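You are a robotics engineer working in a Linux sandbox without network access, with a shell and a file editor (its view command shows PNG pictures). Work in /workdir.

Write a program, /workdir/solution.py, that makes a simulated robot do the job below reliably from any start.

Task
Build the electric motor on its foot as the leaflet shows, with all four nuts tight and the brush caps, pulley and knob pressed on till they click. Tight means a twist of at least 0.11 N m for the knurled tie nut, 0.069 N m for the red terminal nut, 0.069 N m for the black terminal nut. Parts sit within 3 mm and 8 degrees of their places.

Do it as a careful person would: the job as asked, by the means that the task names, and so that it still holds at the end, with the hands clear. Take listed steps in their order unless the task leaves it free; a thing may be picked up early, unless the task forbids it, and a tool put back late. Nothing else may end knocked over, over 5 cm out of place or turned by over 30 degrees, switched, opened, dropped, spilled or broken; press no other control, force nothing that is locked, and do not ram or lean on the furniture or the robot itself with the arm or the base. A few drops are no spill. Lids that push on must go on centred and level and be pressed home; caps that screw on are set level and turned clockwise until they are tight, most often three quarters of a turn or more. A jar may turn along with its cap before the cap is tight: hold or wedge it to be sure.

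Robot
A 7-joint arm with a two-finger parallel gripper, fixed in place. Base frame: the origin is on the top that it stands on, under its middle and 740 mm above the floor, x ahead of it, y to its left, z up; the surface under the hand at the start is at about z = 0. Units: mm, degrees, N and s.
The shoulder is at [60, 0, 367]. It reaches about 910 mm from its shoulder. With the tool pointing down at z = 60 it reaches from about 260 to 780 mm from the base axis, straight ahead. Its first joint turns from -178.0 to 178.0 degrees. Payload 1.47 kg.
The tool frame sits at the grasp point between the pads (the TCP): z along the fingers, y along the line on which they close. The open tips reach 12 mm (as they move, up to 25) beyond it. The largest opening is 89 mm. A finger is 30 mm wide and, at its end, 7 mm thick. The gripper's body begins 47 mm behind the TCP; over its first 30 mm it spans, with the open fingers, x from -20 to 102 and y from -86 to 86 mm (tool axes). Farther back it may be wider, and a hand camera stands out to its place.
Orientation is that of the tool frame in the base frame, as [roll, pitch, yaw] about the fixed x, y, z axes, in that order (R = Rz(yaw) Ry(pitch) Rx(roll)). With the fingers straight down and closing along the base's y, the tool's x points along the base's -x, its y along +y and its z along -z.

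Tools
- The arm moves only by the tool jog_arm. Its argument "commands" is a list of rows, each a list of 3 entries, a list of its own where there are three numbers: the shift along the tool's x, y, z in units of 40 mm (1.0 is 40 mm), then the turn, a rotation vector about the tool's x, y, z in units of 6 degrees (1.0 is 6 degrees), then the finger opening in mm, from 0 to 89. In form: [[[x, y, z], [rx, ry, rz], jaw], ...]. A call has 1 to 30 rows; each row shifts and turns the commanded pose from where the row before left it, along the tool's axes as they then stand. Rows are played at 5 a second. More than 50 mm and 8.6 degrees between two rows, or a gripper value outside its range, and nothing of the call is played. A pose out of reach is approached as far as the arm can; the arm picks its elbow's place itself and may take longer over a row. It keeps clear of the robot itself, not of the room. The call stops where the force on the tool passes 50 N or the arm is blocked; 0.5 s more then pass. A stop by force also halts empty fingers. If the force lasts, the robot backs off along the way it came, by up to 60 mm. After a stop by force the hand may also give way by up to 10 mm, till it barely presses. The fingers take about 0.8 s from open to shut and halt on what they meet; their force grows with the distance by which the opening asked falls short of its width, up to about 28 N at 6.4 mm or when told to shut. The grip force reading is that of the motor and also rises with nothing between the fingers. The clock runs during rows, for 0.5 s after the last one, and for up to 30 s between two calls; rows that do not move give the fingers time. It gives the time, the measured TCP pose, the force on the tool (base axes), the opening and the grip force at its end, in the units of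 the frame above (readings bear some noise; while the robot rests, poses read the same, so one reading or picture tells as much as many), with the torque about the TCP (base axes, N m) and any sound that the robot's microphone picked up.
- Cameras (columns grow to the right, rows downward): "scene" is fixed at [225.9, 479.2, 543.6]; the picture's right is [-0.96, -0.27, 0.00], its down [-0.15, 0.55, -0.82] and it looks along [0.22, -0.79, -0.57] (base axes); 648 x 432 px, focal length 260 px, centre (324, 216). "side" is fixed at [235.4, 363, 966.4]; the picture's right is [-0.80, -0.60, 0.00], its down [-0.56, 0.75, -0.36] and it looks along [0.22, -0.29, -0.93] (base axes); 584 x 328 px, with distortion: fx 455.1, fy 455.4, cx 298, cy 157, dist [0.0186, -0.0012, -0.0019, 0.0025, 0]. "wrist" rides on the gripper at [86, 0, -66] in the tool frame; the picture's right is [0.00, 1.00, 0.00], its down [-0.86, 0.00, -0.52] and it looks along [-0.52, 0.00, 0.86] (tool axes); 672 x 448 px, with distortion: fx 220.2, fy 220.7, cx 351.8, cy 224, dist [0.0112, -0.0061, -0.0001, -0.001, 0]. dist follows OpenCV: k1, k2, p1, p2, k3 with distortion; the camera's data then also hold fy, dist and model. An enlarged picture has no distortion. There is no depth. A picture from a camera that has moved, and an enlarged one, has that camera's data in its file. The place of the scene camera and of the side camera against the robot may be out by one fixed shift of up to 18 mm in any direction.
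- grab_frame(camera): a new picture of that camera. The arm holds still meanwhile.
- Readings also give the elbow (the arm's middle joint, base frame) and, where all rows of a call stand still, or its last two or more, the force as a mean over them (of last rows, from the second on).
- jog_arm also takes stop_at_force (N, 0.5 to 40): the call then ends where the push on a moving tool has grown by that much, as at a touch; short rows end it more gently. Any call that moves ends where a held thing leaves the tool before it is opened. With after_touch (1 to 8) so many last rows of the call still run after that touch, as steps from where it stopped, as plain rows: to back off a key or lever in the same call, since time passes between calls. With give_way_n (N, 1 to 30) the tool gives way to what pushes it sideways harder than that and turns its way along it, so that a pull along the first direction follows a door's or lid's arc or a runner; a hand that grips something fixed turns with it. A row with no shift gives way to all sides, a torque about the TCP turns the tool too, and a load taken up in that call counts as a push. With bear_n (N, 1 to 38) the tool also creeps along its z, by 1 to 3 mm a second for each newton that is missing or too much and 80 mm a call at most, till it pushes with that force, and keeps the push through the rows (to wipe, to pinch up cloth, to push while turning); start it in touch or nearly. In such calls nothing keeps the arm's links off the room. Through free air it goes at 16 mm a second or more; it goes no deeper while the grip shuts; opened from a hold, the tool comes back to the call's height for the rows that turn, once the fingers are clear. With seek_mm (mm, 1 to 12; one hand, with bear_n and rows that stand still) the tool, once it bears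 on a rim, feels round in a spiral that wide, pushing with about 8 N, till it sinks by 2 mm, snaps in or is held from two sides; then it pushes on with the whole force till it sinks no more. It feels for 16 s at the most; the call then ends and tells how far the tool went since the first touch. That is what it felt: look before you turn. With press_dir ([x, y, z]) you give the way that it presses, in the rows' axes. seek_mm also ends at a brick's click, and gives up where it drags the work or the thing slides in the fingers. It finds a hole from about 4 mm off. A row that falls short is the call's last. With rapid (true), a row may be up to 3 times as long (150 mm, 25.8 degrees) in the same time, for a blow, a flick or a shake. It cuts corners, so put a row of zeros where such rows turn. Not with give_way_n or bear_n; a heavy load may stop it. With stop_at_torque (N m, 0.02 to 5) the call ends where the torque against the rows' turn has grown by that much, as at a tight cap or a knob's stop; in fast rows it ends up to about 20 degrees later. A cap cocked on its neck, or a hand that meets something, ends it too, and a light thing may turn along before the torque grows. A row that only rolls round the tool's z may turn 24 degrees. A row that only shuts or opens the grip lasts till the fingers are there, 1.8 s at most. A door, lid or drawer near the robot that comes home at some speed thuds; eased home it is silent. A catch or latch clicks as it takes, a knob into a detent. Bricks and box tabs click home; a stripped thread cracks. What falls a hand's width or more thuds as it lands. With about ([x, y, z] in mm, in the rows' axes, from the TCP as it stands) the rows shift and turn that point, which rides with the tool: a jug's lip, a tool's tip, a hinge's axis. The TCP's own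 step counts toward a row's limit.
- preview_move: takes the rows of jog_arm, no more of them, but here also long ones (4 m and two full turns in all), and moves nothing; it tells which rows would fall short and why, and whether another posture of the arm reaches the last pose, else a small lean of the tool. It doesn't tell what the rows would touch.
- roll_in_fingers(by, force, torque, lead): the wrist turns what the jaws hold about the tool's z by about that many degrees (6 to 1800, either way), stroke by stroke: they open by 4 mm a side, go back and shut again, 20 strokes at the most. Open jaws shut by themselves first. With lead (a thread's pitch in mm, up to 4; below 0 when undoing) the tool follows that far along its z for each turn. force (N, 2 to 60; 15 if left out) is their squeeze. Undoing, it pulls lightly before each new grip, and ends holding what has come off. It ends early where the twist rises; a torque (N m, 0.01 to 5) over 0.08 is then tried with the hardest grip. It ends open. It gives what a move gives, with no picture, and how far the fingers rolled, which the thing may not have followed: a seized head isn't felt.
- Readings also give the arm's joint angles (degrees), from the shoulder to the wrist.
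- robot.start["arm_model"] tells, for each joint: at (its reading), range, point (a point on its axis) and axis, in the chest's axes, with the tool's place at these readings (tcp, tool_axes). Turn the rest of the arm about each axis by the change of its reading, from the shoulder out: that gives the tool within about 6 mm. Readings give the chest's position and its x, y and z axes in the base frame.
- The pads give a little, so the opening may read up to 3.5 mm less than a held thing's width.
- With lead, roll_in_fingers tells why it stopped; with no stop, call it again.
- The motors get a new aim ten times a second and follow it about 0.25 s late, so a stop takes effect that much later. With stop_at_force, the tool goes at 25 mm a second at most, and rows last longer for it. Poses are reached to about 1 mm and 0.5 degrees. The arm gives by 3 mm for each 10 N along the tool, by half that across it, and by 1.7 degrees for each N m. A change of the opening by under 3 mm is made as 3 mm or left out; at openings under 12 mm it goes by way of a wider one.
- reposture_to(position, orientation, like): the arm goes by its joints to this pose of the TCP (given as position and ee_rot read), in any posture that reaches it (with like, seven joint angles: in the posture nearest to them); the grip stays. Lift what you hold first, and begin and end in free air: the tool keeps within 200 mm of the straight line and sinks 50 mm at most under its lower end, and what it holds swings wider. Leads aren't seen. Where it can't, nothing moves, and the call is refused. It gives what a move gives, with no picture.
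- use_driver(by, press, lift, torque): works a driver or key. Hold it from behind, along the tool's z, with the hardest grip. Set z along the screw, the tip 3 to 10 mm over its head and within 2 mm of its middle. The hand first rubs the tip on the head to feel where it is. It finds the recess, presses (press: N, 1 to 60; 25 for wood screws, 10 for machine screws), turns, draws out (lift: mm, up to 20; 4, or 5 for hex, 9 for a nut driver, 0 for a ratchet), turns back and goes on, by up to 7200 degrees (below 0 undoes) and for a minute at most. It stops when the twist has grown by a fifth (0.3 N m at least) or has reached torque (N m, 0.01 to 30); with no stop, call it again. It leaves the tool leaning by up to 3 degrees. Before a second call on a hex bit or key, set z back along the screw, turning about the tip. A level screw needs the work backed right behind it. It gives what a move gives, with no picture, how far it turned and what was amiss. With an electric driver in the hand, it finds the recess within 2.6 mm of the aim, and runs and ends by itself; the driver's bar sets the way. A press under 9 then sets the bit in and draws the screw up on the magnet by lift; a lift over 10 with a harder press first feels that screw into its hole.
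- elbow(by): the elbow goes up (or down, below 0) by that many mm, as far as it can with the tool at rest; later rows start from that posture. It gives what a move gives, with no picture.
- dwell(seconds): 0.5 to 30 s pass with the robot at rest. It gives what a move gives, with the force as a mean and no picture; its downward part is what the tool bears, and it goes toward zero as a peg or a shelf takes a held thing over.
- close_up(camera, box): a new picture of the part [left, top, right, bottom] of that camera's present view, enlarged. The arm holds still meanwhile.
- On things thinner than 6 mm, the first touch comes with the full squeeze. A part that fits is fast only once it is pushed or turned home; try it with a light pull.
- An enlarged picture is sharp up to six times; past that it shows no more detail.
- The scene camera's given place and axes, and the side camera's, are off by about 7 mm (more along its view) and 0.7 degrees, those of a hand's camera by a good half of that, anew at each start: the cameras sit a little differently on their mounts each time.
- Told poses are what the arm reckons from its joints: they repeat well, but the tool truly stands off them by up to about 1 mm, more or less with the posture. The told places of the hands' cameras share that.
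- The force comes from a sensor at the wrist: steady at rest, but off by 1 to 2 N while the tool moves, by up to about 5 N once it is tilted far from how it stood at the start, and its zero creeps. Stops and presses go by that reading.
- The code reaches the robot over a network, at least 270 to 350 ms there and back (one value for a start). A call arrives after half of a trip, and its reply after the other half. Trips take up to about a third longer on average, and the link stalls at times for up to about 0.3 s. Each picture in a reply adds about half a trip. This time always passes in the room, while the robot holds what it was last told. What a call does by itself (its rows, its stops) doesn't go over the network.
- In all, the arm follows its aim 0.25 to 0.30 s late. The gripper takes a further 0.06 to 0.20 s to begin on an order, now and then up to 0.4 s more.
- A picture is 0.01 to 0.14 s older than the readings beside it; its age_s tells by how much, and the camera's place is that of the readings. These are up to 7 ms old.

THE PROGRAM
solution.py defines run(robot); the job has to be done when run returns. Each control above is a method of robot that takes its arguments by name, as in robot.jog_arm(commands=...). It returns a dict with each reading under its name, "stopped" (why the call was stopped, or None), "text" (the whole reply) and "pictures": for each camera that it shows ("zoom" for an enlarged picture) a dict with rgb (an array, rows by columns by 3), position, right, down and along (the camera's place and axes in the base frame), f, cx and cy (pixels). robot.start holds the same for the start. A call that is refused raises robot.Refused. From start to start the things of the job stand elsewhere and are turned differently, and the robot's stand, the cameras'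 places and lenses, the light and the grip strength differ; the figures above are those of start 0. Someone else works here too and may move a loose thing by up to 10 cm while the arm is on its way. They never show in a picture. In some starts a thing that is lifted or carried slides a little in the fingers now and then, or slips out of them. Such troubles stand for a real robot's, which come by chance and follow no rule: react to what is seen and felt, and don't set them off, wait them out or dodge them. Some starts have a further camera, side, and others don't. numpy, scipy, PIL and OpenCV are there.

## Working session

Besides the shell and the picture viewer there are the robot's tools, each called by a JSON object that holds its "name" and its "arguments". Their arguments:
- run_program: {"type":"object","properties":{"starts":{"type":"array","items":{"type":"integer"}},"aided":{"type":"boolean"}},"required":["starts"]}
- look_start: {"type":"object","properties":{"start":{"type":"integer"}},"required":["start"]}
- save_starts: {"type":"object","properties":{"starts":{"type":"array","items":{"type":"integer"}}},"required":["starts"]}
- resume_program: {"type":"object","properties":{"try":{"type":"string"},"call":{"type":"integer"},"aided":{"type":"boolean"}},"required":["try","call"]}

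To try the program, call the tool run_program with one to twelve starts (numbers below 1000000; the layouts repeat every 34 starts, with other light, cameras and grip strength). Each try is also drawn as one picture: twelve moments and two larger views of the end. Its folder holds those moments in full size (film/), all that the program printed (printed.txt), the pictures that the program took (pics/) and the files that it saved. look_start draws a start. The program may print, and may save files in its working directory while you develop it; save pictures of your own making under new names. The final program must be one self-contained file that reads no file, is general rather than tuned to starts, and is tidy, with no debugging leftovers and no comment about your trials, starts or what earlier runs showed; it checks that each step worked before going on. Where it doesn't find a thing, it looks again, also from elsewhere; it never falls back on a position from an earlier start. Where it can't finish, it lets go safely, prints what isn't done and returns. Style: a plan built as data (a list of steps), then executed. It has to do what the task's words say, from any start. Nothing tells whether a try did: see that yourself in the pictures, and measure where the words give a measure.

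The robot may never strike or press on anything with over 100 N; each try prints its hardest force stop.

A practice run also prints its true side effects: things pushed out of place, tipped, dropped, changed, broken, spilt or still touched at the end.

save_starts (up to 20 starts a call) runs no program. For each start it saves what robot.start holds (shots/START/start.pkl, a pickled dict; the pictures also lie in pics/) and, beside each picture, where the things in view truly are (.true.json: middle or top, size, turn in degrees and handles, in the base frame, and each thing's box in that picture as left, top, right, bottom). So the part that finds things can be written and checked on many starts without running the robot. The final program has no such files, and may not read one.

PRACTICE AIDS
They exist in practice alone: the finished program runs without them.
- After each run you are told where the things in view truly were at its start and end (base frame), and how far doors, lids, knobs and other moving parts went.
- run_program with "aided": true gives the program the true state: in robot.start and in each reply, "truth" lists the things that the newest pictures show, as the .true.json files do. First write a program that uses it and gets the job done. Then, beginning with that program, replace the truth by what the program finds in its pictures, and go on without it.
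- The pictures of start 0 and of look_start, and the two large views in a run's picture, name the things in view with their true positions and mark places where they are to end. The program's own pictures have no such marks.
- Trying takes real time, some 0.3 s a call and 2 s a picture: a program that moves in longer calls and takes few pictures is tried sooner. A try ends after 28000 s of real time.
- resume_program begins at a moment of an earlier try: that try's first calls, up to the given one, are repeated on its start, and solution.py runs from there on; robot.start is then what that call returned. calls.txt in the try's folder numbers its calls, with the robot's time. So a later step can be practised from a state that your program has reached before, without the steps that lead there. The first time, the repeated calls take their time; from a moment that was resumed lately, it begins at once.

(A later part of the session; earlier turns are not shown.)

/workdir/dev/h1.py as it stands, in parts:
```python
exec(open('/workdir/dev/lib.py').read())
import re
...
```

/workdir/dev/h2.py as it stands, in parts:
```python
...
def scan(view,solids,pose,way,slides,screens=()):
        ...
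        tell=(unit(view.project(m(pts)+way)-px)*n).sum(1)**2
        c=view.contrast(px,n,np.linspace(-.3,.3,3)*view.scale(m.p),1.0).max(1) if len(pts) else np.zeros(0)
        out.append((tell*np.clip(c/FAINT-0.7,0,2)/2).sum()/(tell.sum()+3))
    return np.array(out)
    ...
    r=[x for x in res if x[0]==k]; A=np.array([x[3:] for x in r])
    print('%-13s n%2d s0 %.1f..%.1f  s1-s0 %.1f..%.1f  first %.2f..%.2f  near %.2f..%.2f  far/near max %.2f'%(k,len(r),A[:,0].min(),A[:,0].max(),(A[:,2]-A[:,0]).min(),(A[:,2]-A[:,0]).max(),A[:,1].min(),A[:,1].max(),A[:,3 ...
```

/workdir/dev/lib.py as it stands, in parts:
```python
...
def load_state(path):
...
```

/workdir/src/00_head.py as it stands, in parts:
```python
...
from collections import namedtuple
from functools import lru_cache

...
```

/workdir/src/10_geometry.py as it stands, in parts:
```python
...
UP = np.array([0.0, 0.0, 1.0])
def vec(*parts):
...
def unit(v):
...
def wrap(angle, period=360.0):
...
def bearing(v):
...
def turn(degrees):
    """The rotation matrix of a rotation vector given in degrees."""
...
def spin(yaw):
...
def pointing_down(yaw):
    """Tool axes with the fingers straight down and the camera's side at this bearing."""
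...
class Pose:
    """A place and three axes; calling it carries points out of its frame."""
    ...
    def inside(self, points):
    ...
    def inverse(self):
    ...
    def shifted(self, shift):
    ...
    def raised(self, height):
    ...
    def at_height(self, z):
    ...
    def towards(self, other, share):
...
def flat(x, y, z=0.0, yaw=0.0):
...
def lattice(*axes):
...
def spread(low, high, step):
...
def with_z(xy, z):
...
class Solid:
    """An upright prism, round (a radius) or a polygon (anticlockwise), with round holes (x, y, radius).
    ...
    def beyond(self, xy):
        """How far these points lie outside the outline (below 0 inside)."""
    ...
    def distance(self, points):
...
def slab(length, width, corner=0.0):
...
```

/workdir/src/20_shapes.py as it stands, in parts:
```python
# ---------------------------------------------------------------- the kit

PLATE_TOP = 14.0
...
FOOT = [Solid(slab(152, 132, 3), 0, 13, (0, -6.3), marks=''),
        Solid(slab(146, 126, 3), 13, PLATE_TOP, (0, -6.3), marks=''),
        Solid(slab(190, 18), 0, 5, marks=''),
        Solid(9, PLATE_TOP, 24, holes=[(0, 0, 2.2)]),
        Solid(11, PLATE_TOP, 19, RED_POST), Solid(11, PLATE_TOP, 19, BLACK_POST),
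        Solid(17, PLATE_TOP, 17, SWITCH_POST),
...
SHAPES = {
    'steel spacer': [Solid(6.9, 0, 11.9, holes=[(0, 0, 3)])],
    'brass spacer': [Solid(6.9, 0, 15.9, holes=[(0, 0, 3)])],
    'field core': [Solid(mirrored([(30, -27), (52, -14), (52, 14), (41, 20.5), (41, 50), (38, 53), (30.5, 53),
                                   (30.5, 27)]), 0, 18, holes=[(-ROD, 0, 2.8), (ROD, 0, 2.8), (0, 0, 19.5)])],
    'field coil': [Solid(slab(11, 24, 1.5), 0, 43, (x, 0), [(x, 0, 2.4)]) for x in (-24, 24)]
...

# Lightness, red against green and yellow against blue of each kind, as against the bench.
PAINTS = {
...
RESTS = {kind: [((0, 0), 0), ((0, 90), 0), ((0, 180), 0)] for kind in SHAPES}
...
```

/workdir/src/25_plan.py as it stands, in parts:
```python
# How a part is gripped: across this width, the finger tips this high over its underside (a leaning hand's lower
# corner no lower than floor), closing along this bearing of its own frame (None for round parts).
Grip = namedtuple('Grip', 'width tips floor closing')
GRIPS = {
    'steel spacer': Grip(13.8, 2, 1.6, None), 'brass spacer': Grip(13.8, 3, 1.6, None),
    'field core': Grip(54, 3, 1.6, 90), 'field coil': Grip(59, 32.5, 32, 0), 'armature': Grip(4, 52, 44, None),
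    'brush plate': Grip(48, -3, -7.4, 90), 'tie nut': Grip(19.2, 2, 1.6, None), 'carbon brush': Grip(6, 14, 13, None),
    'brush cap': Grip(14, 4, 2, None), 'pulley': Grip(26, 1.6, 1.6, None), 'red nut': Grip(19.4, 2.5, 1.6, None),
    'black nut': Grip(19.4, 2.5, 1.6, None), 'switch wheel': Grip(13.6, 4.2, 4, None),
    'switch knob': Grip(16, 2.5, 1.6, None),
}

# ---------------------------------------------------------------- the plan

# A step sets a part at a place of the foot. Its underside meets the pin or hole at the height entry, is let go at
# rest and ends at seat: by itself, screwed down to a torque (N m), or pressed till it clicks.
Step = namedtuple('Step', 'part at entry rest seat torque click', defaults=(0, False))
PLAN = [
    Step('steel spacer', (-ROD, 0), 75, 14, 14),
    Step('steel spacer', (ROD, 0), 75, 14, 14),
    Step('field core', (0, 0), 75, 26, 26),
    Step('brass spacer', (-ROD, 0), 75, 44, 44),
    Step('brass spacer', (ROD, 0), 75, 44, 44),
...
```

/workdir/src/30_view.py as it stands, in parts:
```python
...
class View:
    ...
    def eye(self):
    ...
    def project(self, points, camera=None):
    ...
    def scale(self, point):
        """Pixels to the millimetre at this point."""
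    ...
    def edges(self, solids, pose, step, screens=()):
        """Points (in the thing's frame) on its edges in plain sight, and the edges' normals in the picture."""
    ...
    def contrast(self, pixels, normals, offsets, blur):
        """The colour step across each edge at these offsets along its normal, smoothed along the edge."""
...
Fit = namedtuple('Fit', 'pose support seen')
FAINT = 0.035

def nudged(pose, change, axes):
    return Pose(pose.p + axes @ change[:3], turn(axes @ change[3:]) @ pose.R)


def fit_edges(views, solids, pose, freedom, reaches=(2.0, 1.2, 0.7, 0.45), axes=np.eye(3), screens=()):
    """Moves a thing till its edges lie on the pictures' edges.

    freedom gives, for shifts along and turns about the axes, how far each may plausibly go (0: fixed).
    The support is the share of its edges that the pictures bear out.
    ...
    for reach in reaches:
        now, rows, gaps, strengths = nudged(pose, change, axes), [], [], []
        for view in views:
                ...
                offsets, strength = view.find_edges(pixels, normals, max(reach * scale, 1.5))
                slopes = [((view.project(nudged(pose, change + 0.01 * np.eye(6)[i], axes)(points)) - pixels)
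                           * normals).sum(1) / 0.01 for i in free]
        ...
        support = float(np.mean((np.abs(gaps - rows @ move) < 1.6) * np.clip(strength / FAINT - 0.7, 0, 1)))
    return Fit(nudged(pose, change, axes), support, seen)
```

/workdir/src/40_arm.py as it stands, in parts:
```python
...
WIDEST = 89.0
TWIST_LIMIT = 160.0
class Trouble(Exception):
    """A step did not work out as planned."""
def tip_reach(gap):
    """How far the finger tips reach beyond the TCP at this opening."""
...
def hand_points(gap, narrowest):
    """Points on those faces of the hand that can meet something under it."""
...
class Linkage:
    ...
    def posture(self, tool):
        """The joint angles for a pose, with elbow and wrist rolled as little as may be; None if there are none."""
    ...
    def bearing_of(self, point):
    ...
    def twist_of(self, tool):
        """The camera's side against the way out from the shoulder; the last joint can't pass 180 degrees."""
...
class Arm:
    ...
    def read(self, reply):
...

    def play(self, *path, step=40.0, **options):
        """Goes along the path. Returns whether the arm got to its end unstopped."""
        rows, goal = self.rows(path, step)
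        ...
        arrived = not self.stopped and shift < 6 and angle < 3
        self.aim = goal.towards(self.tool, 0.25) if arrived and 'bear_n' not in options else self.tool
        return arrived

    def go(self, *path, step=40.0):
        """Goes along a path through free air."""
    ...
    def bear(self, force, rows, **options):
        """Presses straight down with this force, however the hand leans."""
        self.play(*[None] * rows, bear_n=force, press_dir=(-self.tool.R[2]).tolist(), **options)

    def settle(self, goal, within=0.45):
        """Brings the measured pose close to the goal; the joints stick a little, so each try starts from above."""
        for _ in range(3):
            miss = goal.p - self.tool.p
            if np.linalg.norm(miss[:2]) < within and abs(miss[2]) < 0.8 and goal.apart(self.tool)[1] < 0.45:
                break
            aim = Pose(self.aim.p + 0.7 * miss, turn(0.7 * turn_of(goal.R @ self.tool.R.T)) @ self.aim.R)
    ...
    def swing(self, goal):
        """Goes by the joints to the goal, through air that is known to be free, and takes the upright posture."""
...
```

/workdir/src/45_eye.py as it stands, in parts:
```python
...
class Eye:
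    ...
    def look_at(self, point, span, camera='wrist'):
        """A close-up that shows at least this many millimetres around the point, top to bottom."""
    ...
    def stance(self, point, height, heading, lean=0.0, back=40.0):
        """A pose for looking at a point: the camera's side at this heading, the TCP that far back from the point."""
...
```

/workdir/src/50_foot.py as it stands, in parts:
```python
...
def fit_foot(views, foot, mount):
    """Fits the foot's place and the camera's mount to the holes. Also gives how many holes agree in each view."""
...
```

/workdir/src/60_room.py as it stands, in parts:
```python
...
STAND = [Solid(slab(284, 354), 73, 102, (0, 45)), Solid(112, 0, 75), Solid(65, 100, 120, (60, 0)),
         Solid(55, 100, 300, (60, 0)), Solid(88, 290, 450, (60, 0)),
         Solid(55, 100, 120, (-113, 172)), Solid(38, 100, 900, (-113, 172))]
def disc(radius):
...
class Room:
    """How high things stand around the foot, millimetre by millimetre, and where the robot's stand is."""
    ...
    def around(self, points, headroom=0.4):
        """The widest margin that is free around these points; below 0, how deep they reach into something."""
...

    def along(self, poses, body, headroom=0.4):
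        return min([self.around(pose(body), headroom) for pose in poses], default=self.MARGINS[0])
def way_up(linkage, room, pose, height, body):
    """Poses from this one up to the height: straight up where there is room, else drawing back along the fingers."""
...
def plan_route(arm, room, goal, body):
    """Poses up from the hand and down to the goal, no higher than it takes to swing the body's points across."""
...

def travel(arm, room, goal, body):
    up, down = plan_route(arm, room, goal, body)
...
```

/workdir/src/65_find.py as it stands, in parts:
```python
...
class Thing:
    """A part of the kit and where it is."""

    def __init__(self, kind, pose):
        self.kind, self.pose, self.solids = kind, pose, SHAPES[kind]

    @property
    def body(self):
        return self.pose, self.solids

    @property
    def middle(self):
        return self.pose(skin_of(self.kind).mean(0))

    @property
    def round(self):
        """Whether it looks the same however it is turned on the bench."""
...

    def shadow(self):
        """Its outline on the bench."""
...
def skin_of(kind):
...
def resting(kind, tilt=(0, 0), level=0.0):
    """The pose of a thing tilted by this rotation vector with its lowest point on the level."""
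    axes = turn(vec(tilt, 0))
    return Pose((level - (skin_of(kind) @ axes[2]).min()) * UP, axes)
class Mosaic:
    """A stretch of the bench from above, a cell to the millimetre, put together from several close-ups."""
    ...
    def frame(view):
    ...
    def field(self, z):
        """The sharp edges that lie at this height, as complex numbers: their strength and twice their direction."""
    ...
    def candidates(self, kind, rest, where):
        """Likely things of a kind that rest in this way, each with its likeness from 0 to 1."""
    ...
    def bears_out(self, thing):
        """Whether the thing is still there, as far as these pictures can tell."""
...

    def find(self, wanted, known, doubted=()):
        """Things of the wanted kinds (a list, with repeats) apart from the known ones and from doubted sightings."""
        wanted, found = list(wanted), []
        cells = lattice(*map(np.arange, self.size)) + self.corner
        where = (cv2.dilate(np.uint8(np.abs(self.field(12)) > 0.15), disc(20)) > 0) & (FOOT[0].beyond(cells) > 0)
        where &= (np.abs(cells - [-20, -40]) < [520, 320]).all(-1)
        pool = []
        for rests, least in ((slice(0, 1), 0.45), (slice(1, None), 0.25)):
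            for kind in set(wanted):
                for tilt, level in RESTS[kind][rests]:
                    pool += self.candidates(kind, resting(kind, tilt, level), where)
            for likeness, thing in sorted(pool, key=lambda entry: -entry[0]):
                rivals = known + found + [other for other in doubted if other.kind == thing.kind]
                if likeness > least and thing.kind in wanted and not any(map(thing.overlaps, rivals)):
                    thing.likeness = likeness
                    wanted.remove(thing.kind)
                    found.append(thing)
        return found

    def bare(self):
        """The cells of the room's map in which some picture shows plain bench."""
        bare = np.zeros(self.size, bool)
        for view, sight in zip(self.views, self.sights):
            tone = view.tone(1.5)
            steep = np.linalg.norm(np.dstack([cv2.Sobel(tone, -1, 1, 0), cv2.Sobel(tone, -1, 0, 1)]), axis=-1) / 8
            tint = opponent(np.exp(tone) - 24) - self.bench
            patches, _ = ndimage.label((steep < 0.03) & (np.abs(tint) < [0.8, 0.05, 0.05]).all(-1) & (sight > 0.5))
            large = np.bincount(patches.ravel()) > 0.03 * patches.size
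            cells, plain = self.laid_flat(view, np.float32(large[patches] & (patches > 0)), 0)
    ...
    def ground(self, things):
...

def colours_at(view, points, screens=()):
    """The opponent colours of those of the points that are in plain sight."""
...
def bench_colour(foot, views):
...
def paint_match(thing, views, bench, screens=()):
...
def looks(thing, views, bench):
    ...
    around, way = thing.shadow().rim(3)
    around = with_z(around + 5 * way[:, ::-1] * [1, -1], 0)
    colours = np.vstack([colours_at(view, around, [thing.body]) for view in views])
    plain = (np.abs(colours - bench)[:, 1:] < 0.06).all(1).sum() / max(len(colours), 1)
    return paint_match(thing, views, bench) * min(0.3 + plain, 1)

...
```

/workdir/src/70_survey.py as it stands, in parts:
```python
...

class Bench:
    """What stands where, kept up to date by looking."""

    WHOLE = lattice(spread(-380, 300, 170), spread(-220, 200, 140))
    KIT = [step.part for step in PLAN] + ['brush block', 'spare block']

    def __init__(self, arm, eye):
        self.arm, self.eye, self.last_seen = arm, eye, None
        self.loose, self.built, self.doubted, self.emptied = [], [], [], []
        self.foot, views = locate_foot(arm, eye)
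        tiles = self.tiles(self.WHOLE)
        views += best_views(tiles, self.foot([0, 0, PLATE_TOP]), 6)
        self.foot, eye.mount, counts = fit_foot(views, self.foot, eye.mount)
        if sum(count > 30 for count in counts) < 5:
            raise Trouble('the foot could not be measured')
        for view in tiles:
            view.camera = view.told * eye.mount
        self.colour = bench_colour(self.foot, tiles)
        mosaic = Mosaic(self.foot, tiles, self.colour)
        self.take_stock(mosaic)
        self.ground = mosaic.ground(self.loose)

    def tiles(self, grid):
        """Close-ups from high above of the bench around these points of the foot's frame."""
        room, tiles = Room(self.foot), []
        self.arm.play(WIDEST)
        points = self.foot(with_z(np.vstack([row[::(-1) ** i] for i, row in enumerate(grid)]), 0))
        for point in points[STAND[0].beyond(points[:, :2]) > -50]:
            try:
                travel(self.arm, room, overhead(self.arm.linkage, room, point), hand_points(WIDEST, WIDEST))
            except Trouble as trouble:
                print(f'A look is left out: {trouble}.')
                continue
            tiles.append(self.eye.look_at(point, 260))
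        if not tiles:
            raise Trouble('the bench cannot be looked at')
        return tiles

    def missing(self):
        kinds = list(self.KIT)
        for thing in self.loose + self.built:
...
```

```bash
cd /workdir; python3 - <<'E'
s=open('dev/h2.py').read()
s=s.replace("""        c=view.contrast(px,n,np.linspace(-.3,.3,3)*view.scale(m.p),1.0).max(1) if len(pts) else np.zeros(0)
        out.append((tell*np.clip(c/FAINT-0.7,0,2)/2).sum()/(tell.sum()+3))""","""        c=view.contrast(px,n,np.array([-1,-.25,0,.25,1])*view.scale(m.p),1.0) if len(pts) else np.zeros((0,5))
        r=np.maximum(c[:,1:4].max(1)-c[:,[0,4]].mean(1),0)
        out.append((tell*r/(r+2*FAINT)).sum()/(tell.sum()+3))""")
s=s.replace("x[8]>.85*x[6]","x[8]>.7*x[6]")
open('dev/h2.py','w').write(s)
E
python3 dev/h2.py 2>/dev/null
```

```text
steel spacer  n16 s0 0.0..0.0  s1-s0 0.0..0.0  first 0.68..0.88  near 0.74..0.88  far/near max 0.54 []
brass spacer  n13 s0 -0.5..0.0  s1-s0 -0.5..1.5  first 0.71..0.84  near 0.77..0.89  far/near max 0.62 []
field core    n 9 s0 0.0..0.5  s1-s0 -0.5..1.5  first 0.73..0.83  near 0.14..0.82  far/near max 5.32 [('37', 2, 10.5, 5.32)]
field coil    n 8 s0 0.0..0.0  s1-s0 0.0..0.0  first 0.70..0.81  near 0.73..0.78  far/near max 0.42 []
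armature      n 7 s0 -0.5..0.5  s1-s0 -0.5..1.5  first 0.50..0.68  near 0.61..0.67  far/near max 0.78 [('38', 6, 8.0, 0.72), ('43', 6, 8.0, 0.73), ('46', 6, 7.5, 0.78)]
brush plate   n 7 s0 -0.5..0.5  s1-s0 -1.0..0.5  first 0.68..0.78  near 0.70..0.76  far/near max 0.40 []
tie nut       n13 s0 0.0..0.0  s1-s0 0.0..0.0  first 0.73..0.83  near 0.70..0.84  far/near max 0.50 []
carbon brush  n11 s0 0.0..0.5  s1-s0 -0.5..0.0  first 0.45..0.66  near 0.51..0.71  far/near max 0.77 [('34', 11, 14.0, 0.77), ('44', 10, 14.0, 0.77)]
brush cap     n 8 s0 0.0..0.5  s1-s0 -0.5..0.0  first 0.81..0.86  near 0.81..0.85  far/near max 0.57 []
pulley        n 4 s0 -0.5..0.0  s1-s0 0.0..0.0  first 0.75..0.78  near 0.68..0.77  far/near max 0.59 []
red nut       n 3 s0 0.0..0.0  s1-s0 0.0..0.0  first 0.72..0.80  near 0.75..0.78  far/near max 0.52 []
black nut     n 4 s0 0.0..0.0  s1-s0 0.0..0.0  first 0.79..0.82  near 0.70..0.82  far/near max 0.60 []
switch wheel  n 4 s0 0.0..0.0  s1-s0 0.0..0.5  first 0.69..0.75  near 0.67..0.76  far/near max 0.59 []
switch knob   n 4 s0 0.0..0.0  s1-s0 0.0..0.0  first 0.63..0.70  near 0.78..0.80  far/near max 0.50 []
```

```bash
cd /workdir; cp -r src src_bak1; python3 - <<'E'
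def edit(p,*pairs):
    s=open(p).read()
    for a,b in pairs:
        assert s.count(a)==1,(p,a,s.count(a)); s=s.replace(a,b)
    open(p,'w').write(s)
def between(p,a,b,new):
    s=open(p).read(); i=s.index(a); j=s.index(b,i) if b else len(s); open(p,'w').write(s[:i]+new+s[j:])
open('dev/ed.py','w').write('''def edit(p,*pairs):
    s=open(p).read()
    for a,b in pairs:
        assert s.count(a)==1,(p,a,s.count(a)); s=s.replace(a,b)
    open(p,'w').write(s)
def between(p,a,b,new):
    s=open(p).read(); i=s.index(a); j=s.index(b,i) if b else len(s); open(p,'w').write(s[:i]+new+s[j:])
''')
between('src/25_plan.py','# How a part','# ------','''# How a part is gripped: across this width, the finger tips this high over its underside (a leaning hand's lower
# corner no lower than floor), closing along this bearing of its own frame (None for round parts). The pads can
# touch it between the two heights of span.
Grip = namedtuple('Grip', 'width tips floor closing span')
GRIPS = {
    'steel spacer': Grip(13.8, 2, 1.6, None, (0, 12)),
    'brass spacer': Grip(13.8, 3, 1.6, None, (0, 16)),
    'field core': Grip(54, 3, 1.6, 90, (0, 18)),
    'field coil': Grip(59, 32.5, 32, 0, (26, 43)),
    'armature': Grip(4, 52, 44, None, (48, 82)),
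    'brush plate': Grip(48, -3, -7.4, 90, (0, 3)),
    'tie nut': Grip(19.2, 2, 1.6, None, (1, 10)),
    'carbon brush': Grip(6, 14, 13, None, (4, 24)),
    'brush cap': Grip(14, 4, 2, None, (0, 16)),
    'pulley': Grip(26, 1.6, 1.6, None, (0, 9)),
    'red nut': Grip(19.4, 2.5, 1.6, None, (0, 12)),
    'black nut': Grip(19.4, 2.5, 1.6, None, (0, 12)),
    'switch wheel': Grip(13.6, 4.2, 4, None, (3, 12)),
    'switch knob': Grip(16, 2.5, 1.6, None, (0, 11.5)),
}

''')
edit('src/30_view.py',('''def nudged(''','''def sharpness(view, solids, pose, screens=()):
    """For points on a thing's edges, how sharply the picture shows them (0 to 1) and how much they tell of its height."""
    points, normals = view.edges(solids, pose, sum(2 * solid.radius for solid in solids) / 130, screens)
    if not len(points):
        return np.zeros((2, 0))
    pixels = view.project(pose(points))
    steps = view.contrast(pixels, normals, np.array([-1, -0.25, 0, 0.25, 1]) * view.scale(pose.p), 1.0)
    ridge = np.maximum(steps[:, 1:4].max(1) - steps[:, [0, 4]].mean(1), 0)
    return np.stack([ridge / (ridge + 2 * FAINT), (unit(view.project(pose(points) + UP) - pixels) * normals).sum(1) ** 2])


def nudged('''))
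edit('src/40_arm.py',
('''        self.aim = goal.towards(self.tool, 0.25) if arrived and 'bear_n' not in options else self.tool
        return arrived
''','''        self.aim = goal.towards(self.tool, 0 if options or bound else 0.25) if arrived else self.tool
        return arrived
'''),
('''    def play(self, *path, step=40.0, **options):
        """Goes along the path. Returns whether the arm got to its end unstopped."""''','''    def play(self, *path, step=40.0, bound=False, **options):
        """Goes along the path. Returns whether the arm got to its end unstopped.

        In free air the measured pose corrects the reckoning of the commanded one; not so where the hand is bound.
        """'''),
('''press_dir=(-self.tool.R[2]).tolist(), **options)
''','''press_dir=(-self.tool.R[2]).tolist(), **options)
        self.aim = self.tool

    def back_off(self, height):
        """Goes straight up out of a touch."""
        self.play(self.aim.raised(height), None, step=6)
        self.aim = self.tool
'''))
between('src/60_room.py','def travel',None,'''def travel(arm, room, goal, opening=None, load=None):
    """Brings the hand up, across and down to the goal: empty with this opening, or holding the load's points."""
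    widths = np.round([arm.gap, arm.gap if opening is None else opening])
    body = hand_points(widths.max() + 1, widths.min())
    up, down = plan_route(arm, room, goal, body if load is None else np.vstack([body, load]))
    arm.go(*up[2::2], up[-1], *([] if opening is None else [opening]))
    arm.swing(down[0])
    arm.go(*down[2::2], goal, None)
''')
edit('src/60_room.py',('''    def along(self''','''    def free_spots(self, reach):
        """Points of the bare bench, each with the distance to the nearest thing, where that is over reach."""
        clear = cv2.distanceTransform(np.uint8(self.levels[-1] == 0), cv2.DIST_L2, 5)
        spots = with_z(lattice(spread(-400, 300, 20), spread(-260, 200, 20)).reshape(-1, 2), 0)
        spots, clear = self.foot(spots), clear[self.cells(spots)]
        clear = np.minimum(clear, STAND[0].beyond(spots[:, :2]) - 60)
        return spots[clear > reach], clear[clear > reach]

    def along(self'''))

edit('src/65_find.py',
('''    """A part of the kit and where it is."""

    def __init__(self, kind, pose):
        self.kind, self.pose, self.solids = kind, pose, SHAPES[kind]
''','''    """A part of the kit and where it is. An unsure one may have fallen and wants a closer look."""

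    def __init__(self, kind, pose, unsure=False):
        self.kind, self.pose, self.solids, self.unsure = kind, pose, SHAPES[kind], unsure
'''),
('''    def shadow(self):''','''    @property
    def upright(self):
        return self.pose.lean < 1

    def flipped(self):
        """The pose with its two ends changed over."""
        return self.pose * Pose(skin_of(self.kind)[:, 2].max() * UP, turn([0, 180, 0]))

    def shadow(self):'''),
('''    axes = turn(vec(tilt, 0))''','''    axes = turn(vec(tilt[:2], 0))'''))
between('src/65_find.py','    def find(self','    def bare','''    def find(self, wanted, known, doubted=()):
        """Things of the wanted kinds (a list, with repeats) apart from the known ones and from doubted sightings.

        It looks for things standing on the bench, then for fallen ones, then on top of other things.
        """
        wanted, found = list(wanted), []
        cells = lattice(*map(np.arange, self.size)) + self.corner
        marked = cv2.dilate(np.uint8(np.abs(self.field(12)) > 0.15), disc(20)) > 0
        marked &= (np.abs(cells - [-20, -40]) < [520, 320]).all(-1)
        pool = []
        for rests, least, on_top in ((slice(1), 0.45, False), (slice(1, None), 0.3, False), (slice(None), 0.2, True)):
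            room = Room(self.foot, 0, [(self.foot, FOOT)] + [thing.body for thing in known + found])
            tops = np.round(room.levels[3][room.cells(cells.reshape(-1, 2))]).reshape(self.size)
            levels = [z for z in np.unique(tops) if 0 < z < 70 and (tops == z).sum() > 1200] if on_top else [0]
            for kind in sorted(set(wanted)):
                for level in levels:
                    where = marked & (tops == level if on_top else FOOT[0].beyond(cells) > 0)
                    for tilt, rise in RESTS[kind][rests]:
                        pool += self.candidates(kind, resting(kind, tilt, level + rise), where)
            for likeness, thing in sorted(pool, key=lambda entry: -entry[0]):
                rivals = known + found + [other for other in doubted if other.kind == thing.kind]
                if likeness > least and thing.kind in wanted and not any(map(thing.overlaps, rivals)):
                    thing.unsure = likeness < 0.4 or on_top or not thing.upright
                    wanted.remove(thing.kind)
                    found.append(thing)
        return found

''')
edit('src/65_find.py',('''    around = with_z(around + 5 * way[:, ::-1] * [1, -1], 0)
''','''    around = with_z(around + 5 * way[:, ::-1] * [1, -1], 0)
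    if thing.pose(skin_of(thing.kind))[:, 2].min() > 10:
        return 0.7 * paint_match(thing, views, bench)
'''))

between('src/70_survey.py','class Bench',None,'''class Bench:
    """What stands where, kept up to date by looking."""

    WHOLE = lattice(spread(-380, 300, 170), spread(-220, 200, 140))
    NEARBY = lattice([-70, 70], [-55, 55])
    KIT = [step.part for step in PLAN] + ['brush block', 'spare block']

    def __init__(self, arm, eye):
        self.arm, self.eye, self.last_seen = arm, eye, None
        self.loose, self.built, self.doubted, self.taken = [], [], [], []
        self.foot, views = locate_foot(arm, eye)
        tiles = self.tiles(self.WHOLE, Room(self.foot))
        views += best_views(tiles, self.foot([0, 0, PLATE_TOP]), 6)
        self.foot, eye.mount, counts = fit_foot(views, self.foot, eye.mount)
        if sum(count > 30 for count in counts) < 5:
            raise Trouble('the foot could not be measured')
        for view in tiles:
            view.camera = view.told * eye.mount
        self.colour = bench_colour(self.foot, tiles)
        mosaic = Mosaic(self.foot, tiles, self.colour)
        self.take_stock(mosaic)
        self.ground = mosaic.ground(self.loose)

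    def tiles(self, grid, room):
        """Close-ups from high above of the bench around these points of the foot's frame."""
        tiles, points = [], self.foot(with_z(np.vstack([row[::(-1) ** i] for i, row in enumerate(grid)]), 0))
        for point in points[STAND[0].beyond(points[:, :2]) > -50]:
            try:
                travel(self.arm, room, overhead(self.arm.linkage, Room(self.foot), point), WIDEST)
            except Trouble as trouble:
                print(f'A look is left out: {trouble}.')
                continue
            tiles.append(self.eye.look_at(point, 260))
        if not tiles:
            raise Trouble('the bench cannot be looked at')
        return tiles

    def missing(self):
        kinds = list(self.KIT)
        for thing in self.loose + self.built:
            if thing.kind in kinds:
                kinds.remove(thing.kind)
        return kinds

    def take_stock(self, mosaic):
        """Strikes off the things that the mosaic doesn't bear out and adds the missing ones that it shows."""
        self.loose = [thing for thing in self.loose if not in_block(thing) and mosaic.bears_out(thing)]
        others = [kind for kind in self.missing() if kind != 'carbon brush']
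        self.loose += mosaic.find(others, self.loose + self.built, self.doubted)
        holes = [block.pose * flat(x, 0, 4) for block in self.loose if block.kind == 'brush block' for x in (-19, 19)]
        self.loose += [Thing('carbon brush', hole) for hole in holes
                       if all(np.linalg.norm(hole.p - gone.pose.p) > 8 for gone in self.taken if in_block(gone))]
        brushes = [kind for kind in self.missing() if kind == 'carbon brush']
        self.loose += mosaic.find(brushes, self.loose + self.built, self.doubted)

    def search(self, grid):
        known = list(self.loose)
        self.take_stock(Mosaic(self.foot, self.tiles(grid, self.room()), self.colour))
        for thing in self.loose:
            thing.unsure |= thing not in known and not in_block(thing)

    def take(self, thing):
        """Notes that a thing is no longer where it stood."""
        self.loose.remove(thing)
        self.taken.append(Thing(thing.kind, thing.pose))

    def miss(self, point):
        """Notes where something went missing."""
        self.last_seen = self.foot.inside(point)[:2]

    def locate(self, kind):
        """A loose thing of this kind. What has gone missing is looked for nearby, then all over the bench."""
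        grids = [self.WHOLE, self.WHOLE + [60, -60]]
        for _ in range(8):
            if self.last_seen is not None and self.missing():
                self.search(self.last_seen + self.NEARBY)
            self.last_seen = None
            while kind in self.missing() and grids:
                self.search(grids.pop(0))
            things = [thing for thing in self.loose if thing.kind == kind]
            if not things:
                break
            thing = min(things, key=lambda thing: (not thing.unsure, np.linalg.norm(thing.pose.p - self.foot.p)))
            if not thing.unsure or self.examine(thing):
                return thing
            self.take(thing)
            self.doubted.append(thing)
            self.miss(thing.pose.p)
        raise Trouble('it is not to be seen')

    def bodies(self, but=None):
        rests = [(gone.pose.at_height(0), PLATE_REST) for gone in self.taken
                 if gone.kind == 'brush plate' and gone.pose.p[2] > 5]
        return [(self.foot, FOOT)] + rests + [thing.body for thing in self.loose + self.built if thing is not but]

    def room(self, but=None):
        return Room(self.foot, self.ground, self.bodies(but))

    def screens(self, thing):
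        """The bodies that might hide a part of this thing."""
        return [(pose, solids) for pose, solids in self.bodies(thing) if np.linalg.norm(pose.p - thing.pose.p) < 170]

    def picture_of(self, thing, margin=22):
        return self.eye.look_at(thing.middle, 1.2 * np.ptp(skin_of(thing.kind), axis=0).max() + margin)

    def pictures_around(self, thing):
        """Close-ups of a thing from up to three sides, each from as near as there is room."""
        linkage, room, views = self.arm.linkage, self.room(), []
        top = vec(thing.middle[:2], thing.pose(skin_of(thing.kind))[:, 2].max())
        for twist in (110, 0, -110):
            stances = [self.eye.stance(top, height, linkage.bearing_of(top) + twist, lean, 0)
                       for height in range(55, 260, 20) for lean in ((0,) if twist else (0, -25))]
            stances = [tool for tool in stances if room.around(tool(hand_points(40, 40)), 10) >= 6
                       and linkage.posture(tool) is not None]
            if stances:
                travel(self.arm, room, stances[0], 40)
                views.append(self.picture_of(thing, 30))
        if not views:
            raise Trouble('it cannot be looked at')
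        return views

    def fit(self, thing, views, freedom, reach):
        reaches = [size for size in (6, 4, 2.5, 1.5, 1, 0.6, 0.4) if size <= reach]
        return fit_edges(views, thing.solids, thing.pose, freedom, reaches, self.screens(thing))

    def sharpness(self, thing, pose, views):
        return np.hstack([sharpness(view, thing.solids, pose, self.screens(thing)) for view in views])

    def gauge(self, thing, views, lowest, highest):
        """How much higher than thought the thing is, within these bounds, and how clearly that is seen."""
        rises = spread(lowest, highest, 0.5)
        sights = [self.sharpness(thing, thing.pose.raised(rise), views) for rise in rises]
        clarity = [sharp @ telling / (telling.sum() + 3) for sharp, telling in sights]
        return rises[np.argmax(clarity)], max(clarity)

    def examine(self, thing):
        """Measures from several sides how a thing has come to rest. Returns whether it is there at all."""
        views, guesses, findings = self.pictures_around(thing), [thing.pose], []
        if thing.kind not in ALIKE_ENDS and thing.kind != 'armature':
            guesses.append(thing.flipped())
        for guess in guesses:
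            for reach in (4, 1.5):
                thing.pose = guess
                pose = self.fit(thing, views, [3, 3, 3, 8, 8, 8], reach).pose
                sharp = self.sharpness(thing, pose, views)[0]
                findings.append(((sharp - 0.4).sum(), sharp.sum() / (len(sharp) + 3), pose))
        _, clarity, thing.pose = max(findings, key=lambda finding: finding[0])
        if thing.kind in ALIKE_ENDS and thing.pose.lean > 120:
            thing.pose = thing.flipped()
        thing.pose, thing.unsure = squared_up(thing), False
        return clarity > 0.35


def in_block(thing):
    return thing.kind == 'carbon brush' and thing.upright and abs(thing.pose.p[2] - 4) < 0.1


def squared_up(thing):
    """The thing's pose, set exactly upright, level or on the bench where it nearly is so."""
    pose, skin = thing.pose, skin_of(thing.kind)
    off = wrap(pose.lean, 90)
    if abs(off) < 150 / np.ptp(skin, axis=0).max() ** 1.2:
        axes = turn(off * unit(np.cross(pose.R[:, 2], UP))) @ pose.R
        pose = Pose(thing.middle - axes @ skin.mean(0), axes)
    lowest = pose(skin)[:, 2].min()
    return pose.raised(-lowest) if abs(lowest) < 1.8 else pose
''')
edit('src/30_view.py',("axes=np.eye(3), screens=()):","screens=()):"),("def nudged(pose, change, axes):\n    return Pose(pose.p + axes @ change[:3], turn(axes @ change[3:]) @ pose.R)","def nudged(pose, change):\n    return Pose(pose.p + change[:3], turn(change[3:]) @ pose.R)"),
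("shifts along and turns about the axes","shifts along and turns about the base's axes"),("nudged(pose, change, axes), [], [], []","nudged(pose, change), [], [], []"),("np.eye(6)[i], axes)","np.eye(6)[i])"),("Fit(nudged(pose, change, axes)","Fit(nudged(pose, change)"))
edit('src/20_shapes.py',("# Lightness, red","""PLATE_REST = [Solid(slab(70, 44), 0, 9)]
ALIKE_ENDS = ('steel spacer', 'brass spacer', 'field core', 'field coil')

# Lightness, red"""))
E
cat > src/75_grasp.py <<'E'
# ---------------------------------------------------------------- choosing grips

CRAMP = {12: 0, 6: 1, 3: 4, 1.5: 12, 0: 40}
OPEN_TO_TAKE, OPEN_TO_LEAVE = 14, 6


def hand_on(kind, heading, lean=0, aside=0):
    """The tool's pose in a part's frame. A leaning hand holds the part near the lower corner of its pads."""
    grip, side = GRIPS[kind], 1 if lean >= 0 else -1
    sine, cosine = np.sin(np.radians(abs(lean))), np.cos(np.radians(lean))
    corner_height = max(grip.floor, grip.tips - 16 * sine)
    corner_past = np.clip((grip.tips + 2.5 - corner_height) * cosine / max(sine, 1e-6), 4.5, max(16 * cosine, 4.5))
    axes = pointing_down(heading) @ turn([0, lean, 0])
    corner = (aside - side * corner_past) * spin(heading)[:, 0] + corner_height * UP
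    return Pose(corner - axes @ [-side * 16, 0, tip_reach(grip.width)], axes)


def hand_around(kind, opening):
    width = GRIPS[kind].width
    return hand_points(round(width + opening), round(width))


def touch_of(kind, hand):
    """The length along which the pads touch a part that the hand holds so."""
    grip = GRIPS[kind]
    x, _, z = hand.inside(spread(*grip.span, 0.25)[:, None] * UP).T
    return 0.25 * np.sum((np.abs(x) < 15) & (np.abs(z - tip_reach(grip.width) + 16) < 16))


def cleared(room, thing, hand):
    """The hand, raised out of whatever the thing rests on."""
    tool = thing.pose * hand
    depth = -room.around(tool(hand_around(thing.kind, OPEN_TO_TAKE)))
    return thing.pose.inverse() * tool.raised(depth + 0.3) if depth > 0 else hand


def plain_holds(room, thing):
    """Ways to take a thing that stands upright, as (drawback, tool's pose in the thing's frame), best first."""
    closing = GRIPS[thing.kind].closing
    styles = [(0, 0), (0, 8), (0, -8)] + [(sign * lean, 0) for lean in (10, 20, 28, 36, 45, 54) for sign in (1, -1)]
    holds = [(0.5 * abs(lean) + 0.25 * abs(aside), hand_on(thing.kind, heading, lean, aside)) for lean, aside in styles
             for heading in (range(0, 360, 10) if closing is None else (closing - 90, closing + 90))]
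    if thing.kind == 'brush plate':
        holds = [(drawback, cleared(room, thing, hand)) for drawback, hand in holds]
    return [hold for hold in holds if touch_of(thing.kind, hold[1]) > 1.5]


def pinches(room, thing):
    """Ways to take a thing that has fallen over, with the fingers closing level, as plain_holds gives them."""
    grip, up, holds = GRIPS[thing.kind], thing.pose.R[2], []
    if grip.closing is not None:
        closings = (grip.closing, grip.closing + 180)
    else:
        closings = range(0, 360, 20) if abs(up[2]) > 0.97 else (bearing(up) - 90, bearing(up) + 90)
    for closing in closings:
        across = spin(closing)[:, 0]
        for lean in (0, 20, -20, -35, -45, -54, -62):
            along = turn(lean * across) @ unit((up @ across) * across - up)
            axes = np.stack([np.cross(across, along), across, along], 1)
            for aside in np.arange(-24, 24.1, 2):
                hand = Pose(np.mean(grip.span) * UP - axes @ [aside, 0, tip_reach(grip.width) - 12], axes)
                hand = cleared(room, thing, hand)
                touch = touch_of(thing.kind, hand)
                if touch > min(3.5, 0.6 * np.ptp(grip.span)):
                    holds.append((0.05 * abs(lean) + 40 / touch + 0.02 * abs(aside), hand))
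    return sorted(holds, key=lambda hold: hold[0])


def awkwardness(linkage, room, tool, body):
    """How cramped, twisted or stretched the arm is at a pose; infinite where it can't be."""
    twist, slack = abs(linkage.twist_of(tool)), min(linkage.slack(tool) + linkage.slack(tool.raised(25)))
    if twist > TWIST_LIMIT or slack < 4 or tool.lean < 115:
        return np.inf
    return CRAMP.get(room.around(tool(body)), np.inf) + max(twist - 100, 0) / 10 + twist / 200 + max(20 - slack, 0) / 3


def approachable(linkage, room, tool, body):
    return linkage.posture(tool) is not None and room.along(way_up(linkage, room, tool, tool.p[2] + 120, body), body) >= 0


def takeable(linkage, room, thing, hand):
    """Whether the hand can get there, and would touch the thing with its pads alone."""
    points = hand(hand_around(thing.kind, 2))
    points = points[np.linalg.norm(points, axis=1) < 100]
    return (min(solid.distance(points).min() for solid in thing.solids) > -1
            and approachable(linkage, room, thing.pose * hand, hand_around(thing.kind, OPEN_TO_TAKE)))


def turned_poses(kind, pose):
    """The poses in which a part looks as it does in this one."""
    yaws = range(0, 360, 10) if GRIPS[kind].closing is None else (0,) if kind == 'field core' else (0, 180)
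    return [pose * flat(0, 0, 0, yaw) for yaw in yaws]


def easiest_goal(linkage, room, kind, hand, goals):
    """Of the part's goal poses, the one that suits this hold best, after its awkwardness."""
    body = hand_around(kind, OPEN_TO_LEAVE)
    costs = [awkwardness(linkage, room, goal * hand, body) for goal in goals]
    for i in np.argsort(costs):
        if np.isfinite(costs[i]) and linkage.posture(goals[i] * hand) is not None:
            return costs[i], goals[i]
    return np.inf, None


def choose_hold(linkage, room, thing, holds, goals):
    """The hold that serves best to take a thing and to set it at one of the goals; None if none does."""
    body, best, best_hand, tried = hand_around(thing.kind, OPEN_TO_TAKE), np.inf, None, {}
    for drawback, hand in holds:
        cost = drawback + awkwardness(linkage, room, thing.pose * hand, body) if drawback < best else np.inf
        if cost < best:
            style = (drawback, round(hand.lean), None if GRIPS[thing.kind].closing is None else id(hand))
            if style not in tried:
                tried[style] = easiest_goal(linkage, room, thing.kind, hand, goals)[0]
            if cost + tried[style] < best and takeable(linkage, room, thing, hand):
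                best, best_hand = cost + tried[style], hand
    return best_hand


def parking_spots(linkage, room, kind, near):
    """A few roomy spots of the bench within the arm's easy reach."""
    reach = np.linalg.norm((skin_of(kind) - skin_of(kind).mean(0))[:, :2], axis=1).max()
    spots, clear = room.free_spots(reach + 14)
    costs = (np.abs(np.linalg.norm((spots - linkage.shoulder)[:, :2], axis=1) - 470) / 40
             - np.minimum(clear - reach, 60) / 8 + np.linalg.norm(spots - near, axis=1) / 100)
    chosen = []
    for spot in spots[np.argsort(costs)]:
        if len(chosen) < 8 and all(np.linalg.norm(spot - other) > 50 for other in chosen):
            chosen.append(spot)
    return chosen


def set_down(kind, hand, tilt):
    """How the held part comes down on the bench, tilted about the fingers' line: its pose and the fall that is left."""
    rests = [resting(kind, way * tilt * hand.R[:, 1]) for way in (1, -1)]
    rest = max(rests, key=lambda rest: (rest * hand).lean)
    fall = max(0.8 - (rest * hand)(hand_around(kind, OPEN_TO_LEAVE))[:, 2].min(), 0)
    return rest.shifted(vec(-rest(skin_of(kind).mean(0))[:2], fall)), fall


def parkings(linkage, room, kind, hand, tilt, spots):
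    """The poses in which the hand can leave a part at one of the spots, the easiest first."""
    rest, body = set_down(kind, hand, tilt)[0], hand_around(kind, OPEN_TO_TAKE)
    for spot in spots:
        poses = [flat(*spot, yaw) * rest for yaw in range(0, 360, 15)]
        costs = [awkwardness(linkage, room, pose * hand, body) for pose in poses]
        for i in np.argsort(costs):
            if costs[i] < 12 and approachable(linkage, room, poses[i] * hand, body):
                yield poses[i]


def choose_move(linkage, room, thing, goals, tilts=(0, 90)):
    """How to take a thing: the hold, and the pose in which to park it first (None: it can go straight to a goal).

    A fallen thing is parked upright or, where that is too much for one move, on its side so that the next one can do.
    """
    kind = thing.kind
    holds = plain_holds(room, thing) if thing.pose.lean < 15 else pinches(room, thing)
    if thing.upright or kind == 'armature':
        hand = choose_hold(linkage, room, thing, holds, goals)
        if hand:
            return hand, None
    spots, body = parking_spots(linkage, room, kind, thing.middle), hand_around(kind, OPEN_TO_TAKE)
    for tilt in tilts:
        if thing.upright and tilt or kind == 'armature' and not thing.upright and not tilt:
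            continue
        falls = [set_down(kind, hand, tilt)[1] for _, hand in holds]
        ranked = [(drawback + 1.5 * fall + awkwardness(linkage, room, thing.pose * hand, body), hand)
                  for (drawback, hand), fall in zip(holds, falls) if fall < 8]
        hands = (hand for cost, hand in sorted(ranked, key=lambda hold: hold[0])
                 if np.isfinite(cost) and takeable(linkage, room, thing, hand))
        for hand in islice(hands, 6):
            for pose in islice(parkings(linkage, room, kind, hand, tilt, spots), 60):
                parked = Thing(kind, pose.raised(-pose(skin_of(kind))[:, 2].min()))
                if choose_move(linkage, room, parked, goals, (0,) if tilt else ())[0]:
                    return hand, pose
    return None, None


def choose_stroke(linkage, room, kind, pose):
    """The poses of the longest clockwise stroke that the hand has room for around a nut."""
    body, best, outward = hand_around(kind, OPEN_TO_LEAVE), (0, None), linkage.bearing_of(pose.p)
    for aside in (0, 8, -8):
        hands = [Pose(pose.p) * hand_on(kind, outward + twist, 0, aside) for twist in range(135, -136, -5)]
        margins = np.array([room.around(hand(body)) for hand in hands])
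        for margin, worth in ((3, 1.0), (1.5, 0.6)):
            for span, in ndimage.find_objects(ndimage.label(margins >= margin)[0]):
                first = int(np.clip(len(hands) // 2 - 18, span.start, max(span.start, span.stop - 37)))
                stroke = hands[first:min(span.stop, first + 37)]
                merit = min(len(stroke), 20) * worth * (0.6 if aside else 1) + 0.01 * len(stroke)
                if merit > best[0] and len(stroke) > 4:
                    best = merit, stroke
    if best[1] is None:
        raise Trouble('there is no room to turn it')
    return best[1]


def choose_push(linkage, room, top):
    """The pose in which the shut finger tips rest on this point."""
    tools = [Pose(top + spin(heading) @ [aside, 0, tip_reach(0)], pointing_down(heading))
             for aside in (0, 8, -8) for heading in range(0, 360, 10)]
    costs = [awkwardness(linkage, room, tool, hand_points(0, 0)) + np.linalg.norm((tool.p - top)[:2]) / 4 for tool in tools]
    if np.isinf(min(costs)):
        raise Trouble('there is no room to press it')
    return tools[int(np.argmin(costs))]
E
sed -i 's/^from functools import lru_cache/from functools import lru_cache\nfrom itertools import islice/' src/00_head.py
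cat > dev/g1.py <<'E'
exec(open('/workdir/dev/lib.py').read())
import time
run=sys.argv[1]; rng=np.random.default_rng(int(sys.argv[2]))
for kind,tilt in [('steel spacer',90),('brass spacer',90),('armature',90),('armature',35),('field coil',90),('brush plate',0),('tie nut',90),('tie nut',180),('carbon brush',90),('brush cap',90),('brush cap',180),('pulley',180),('red nut',180),('switch knob',180),('switch wheel',180)]:
    i=[s.part for s in PLAN].index(kind); f=load_state(f'runs/{run}/state_{i}.pkl')['f']; b=f.bench; b.taken=[]; L=f.linkage
    b.loose.remove([t for t in b.loose if t.kind==kind][0]); room=b.room(); spots,_=room.free_spots(22 if kind not in('armature','field coil','brush plate') else 55)
    spots=spots[(np.linalg.norm(spots-b.foot.p,axis=1)<260)]
    r=resting(kind,(tilt,0) if kind=='field coil' else (0,tilt)); r=r.shifted(vec(-r(skin_of(kind).mean(0))[:2],0))
    th=Thing(kind,flat(*spots[rng.integers(len(spots))],rng.uniform(0,360))*r); goals=turned_poses(kind,b.foot*flat(*PLAN[i].at,PLAN[i].rest)); out=''
    for k in range(4):
        t=time.time(); hand,park=choose_move(L,room,th,goals)
        if hand is None: out+=' NONE(%.0fs)'%(time.time()-t); break
        tool=th.pose*hand; out+=' | pick %d tw %d touch %.1f'%(180-tool.lean,L.twist_of(tool),touch_of(kind,hand))
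        if park is None: out+=' -> goal L %d (%.0fs)'%(180-hand.lean,time.time()-t); break
        fall=park(skin_of(kind))[:,2].min(); out+=' -> park tilt %d lean %d tw %d fall %.1f (%.0fs)'%(park.lean,180-(park*hand).lean,L.twist_of(park*hand),fall,time.time()-t); th=Thing(kind,park.raised(-fall))
    print(kind,tilt,out,flush=True)
E
timeout 560 python3 dev/g1.py 026_start44 0
```

```text
steel spacer 90  NONE(92s)
brass spacer 90  | pick 19 tw 22 touch 16.2 -> park tilt 89 lean 20 tw 39 fall 0.1 (2s) | pick 35 tw 38 touch 5.8 -> park tilt 0 lean 54 tw -4 fall 7.9 (0s) | pick 0 tw -4 touch 13.0 -> goal L 0 (0s)
armature 90  | pick 35 tw -94 touch 34.0 -> goal L 55 (0s)
armature 35  | pick 0 tw -61 touch 31.8 -> goal L 35 (0s)
field coil 90  | pick 35 tw 127 touch 17.2 -> park tilt 0 lean 54 tw 76 fall 0.0 (1s) | pick 0 tw 74 touch 10.5 -> goal L 0 (0s)
brush plate 0  | pick 0 tw -20 touch 2.5 -> goal L 0 (0s)
tie nut 90  NONE(103s)
tie nut 180  NONE(2s)
carbon brush 90  NONE(90s)
brush cap 90  | pick 19 tw -77 touch 16.2 -> park tilt 90 lean 19 tw 42 fall 0.1 (2s) | pick 35 tw 41 touch 5.8 -> park tilt 0 lean 54 tw -2 fall 7.9 (1s) | pick 0 tw -2 touch 12.0 -> goal L 0 (0s)
brush cap 180  NONE(2s)
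pulley 180  | pick 35 tw 119 touch 4.5 -> park tilt 90 lean 54 tw -6 fall 2.9 (3s) | pick 35 tw -5 touch 6.2 -> park tilt 0 lean 55 tw -6 fall 6.5 (1s) | pick 0 tw 4 touch 7.5 -> goal L 0 (0s)
red nut 180  NONE(2s)
switch knob 180  NONE(2s)
switch wheel 180  | pick 35 tw 83 touch 4.0 -> park tilt 89 lean 55 tw 7 fall 5.3 (3s) | pick 35 tw 6 touch 6.2 -> park tilt 0 lean 54 tw 6 fall 0.2 (1s) | pick 0 tw -3 touch 8.0 -> goal L 0 (0s)
```

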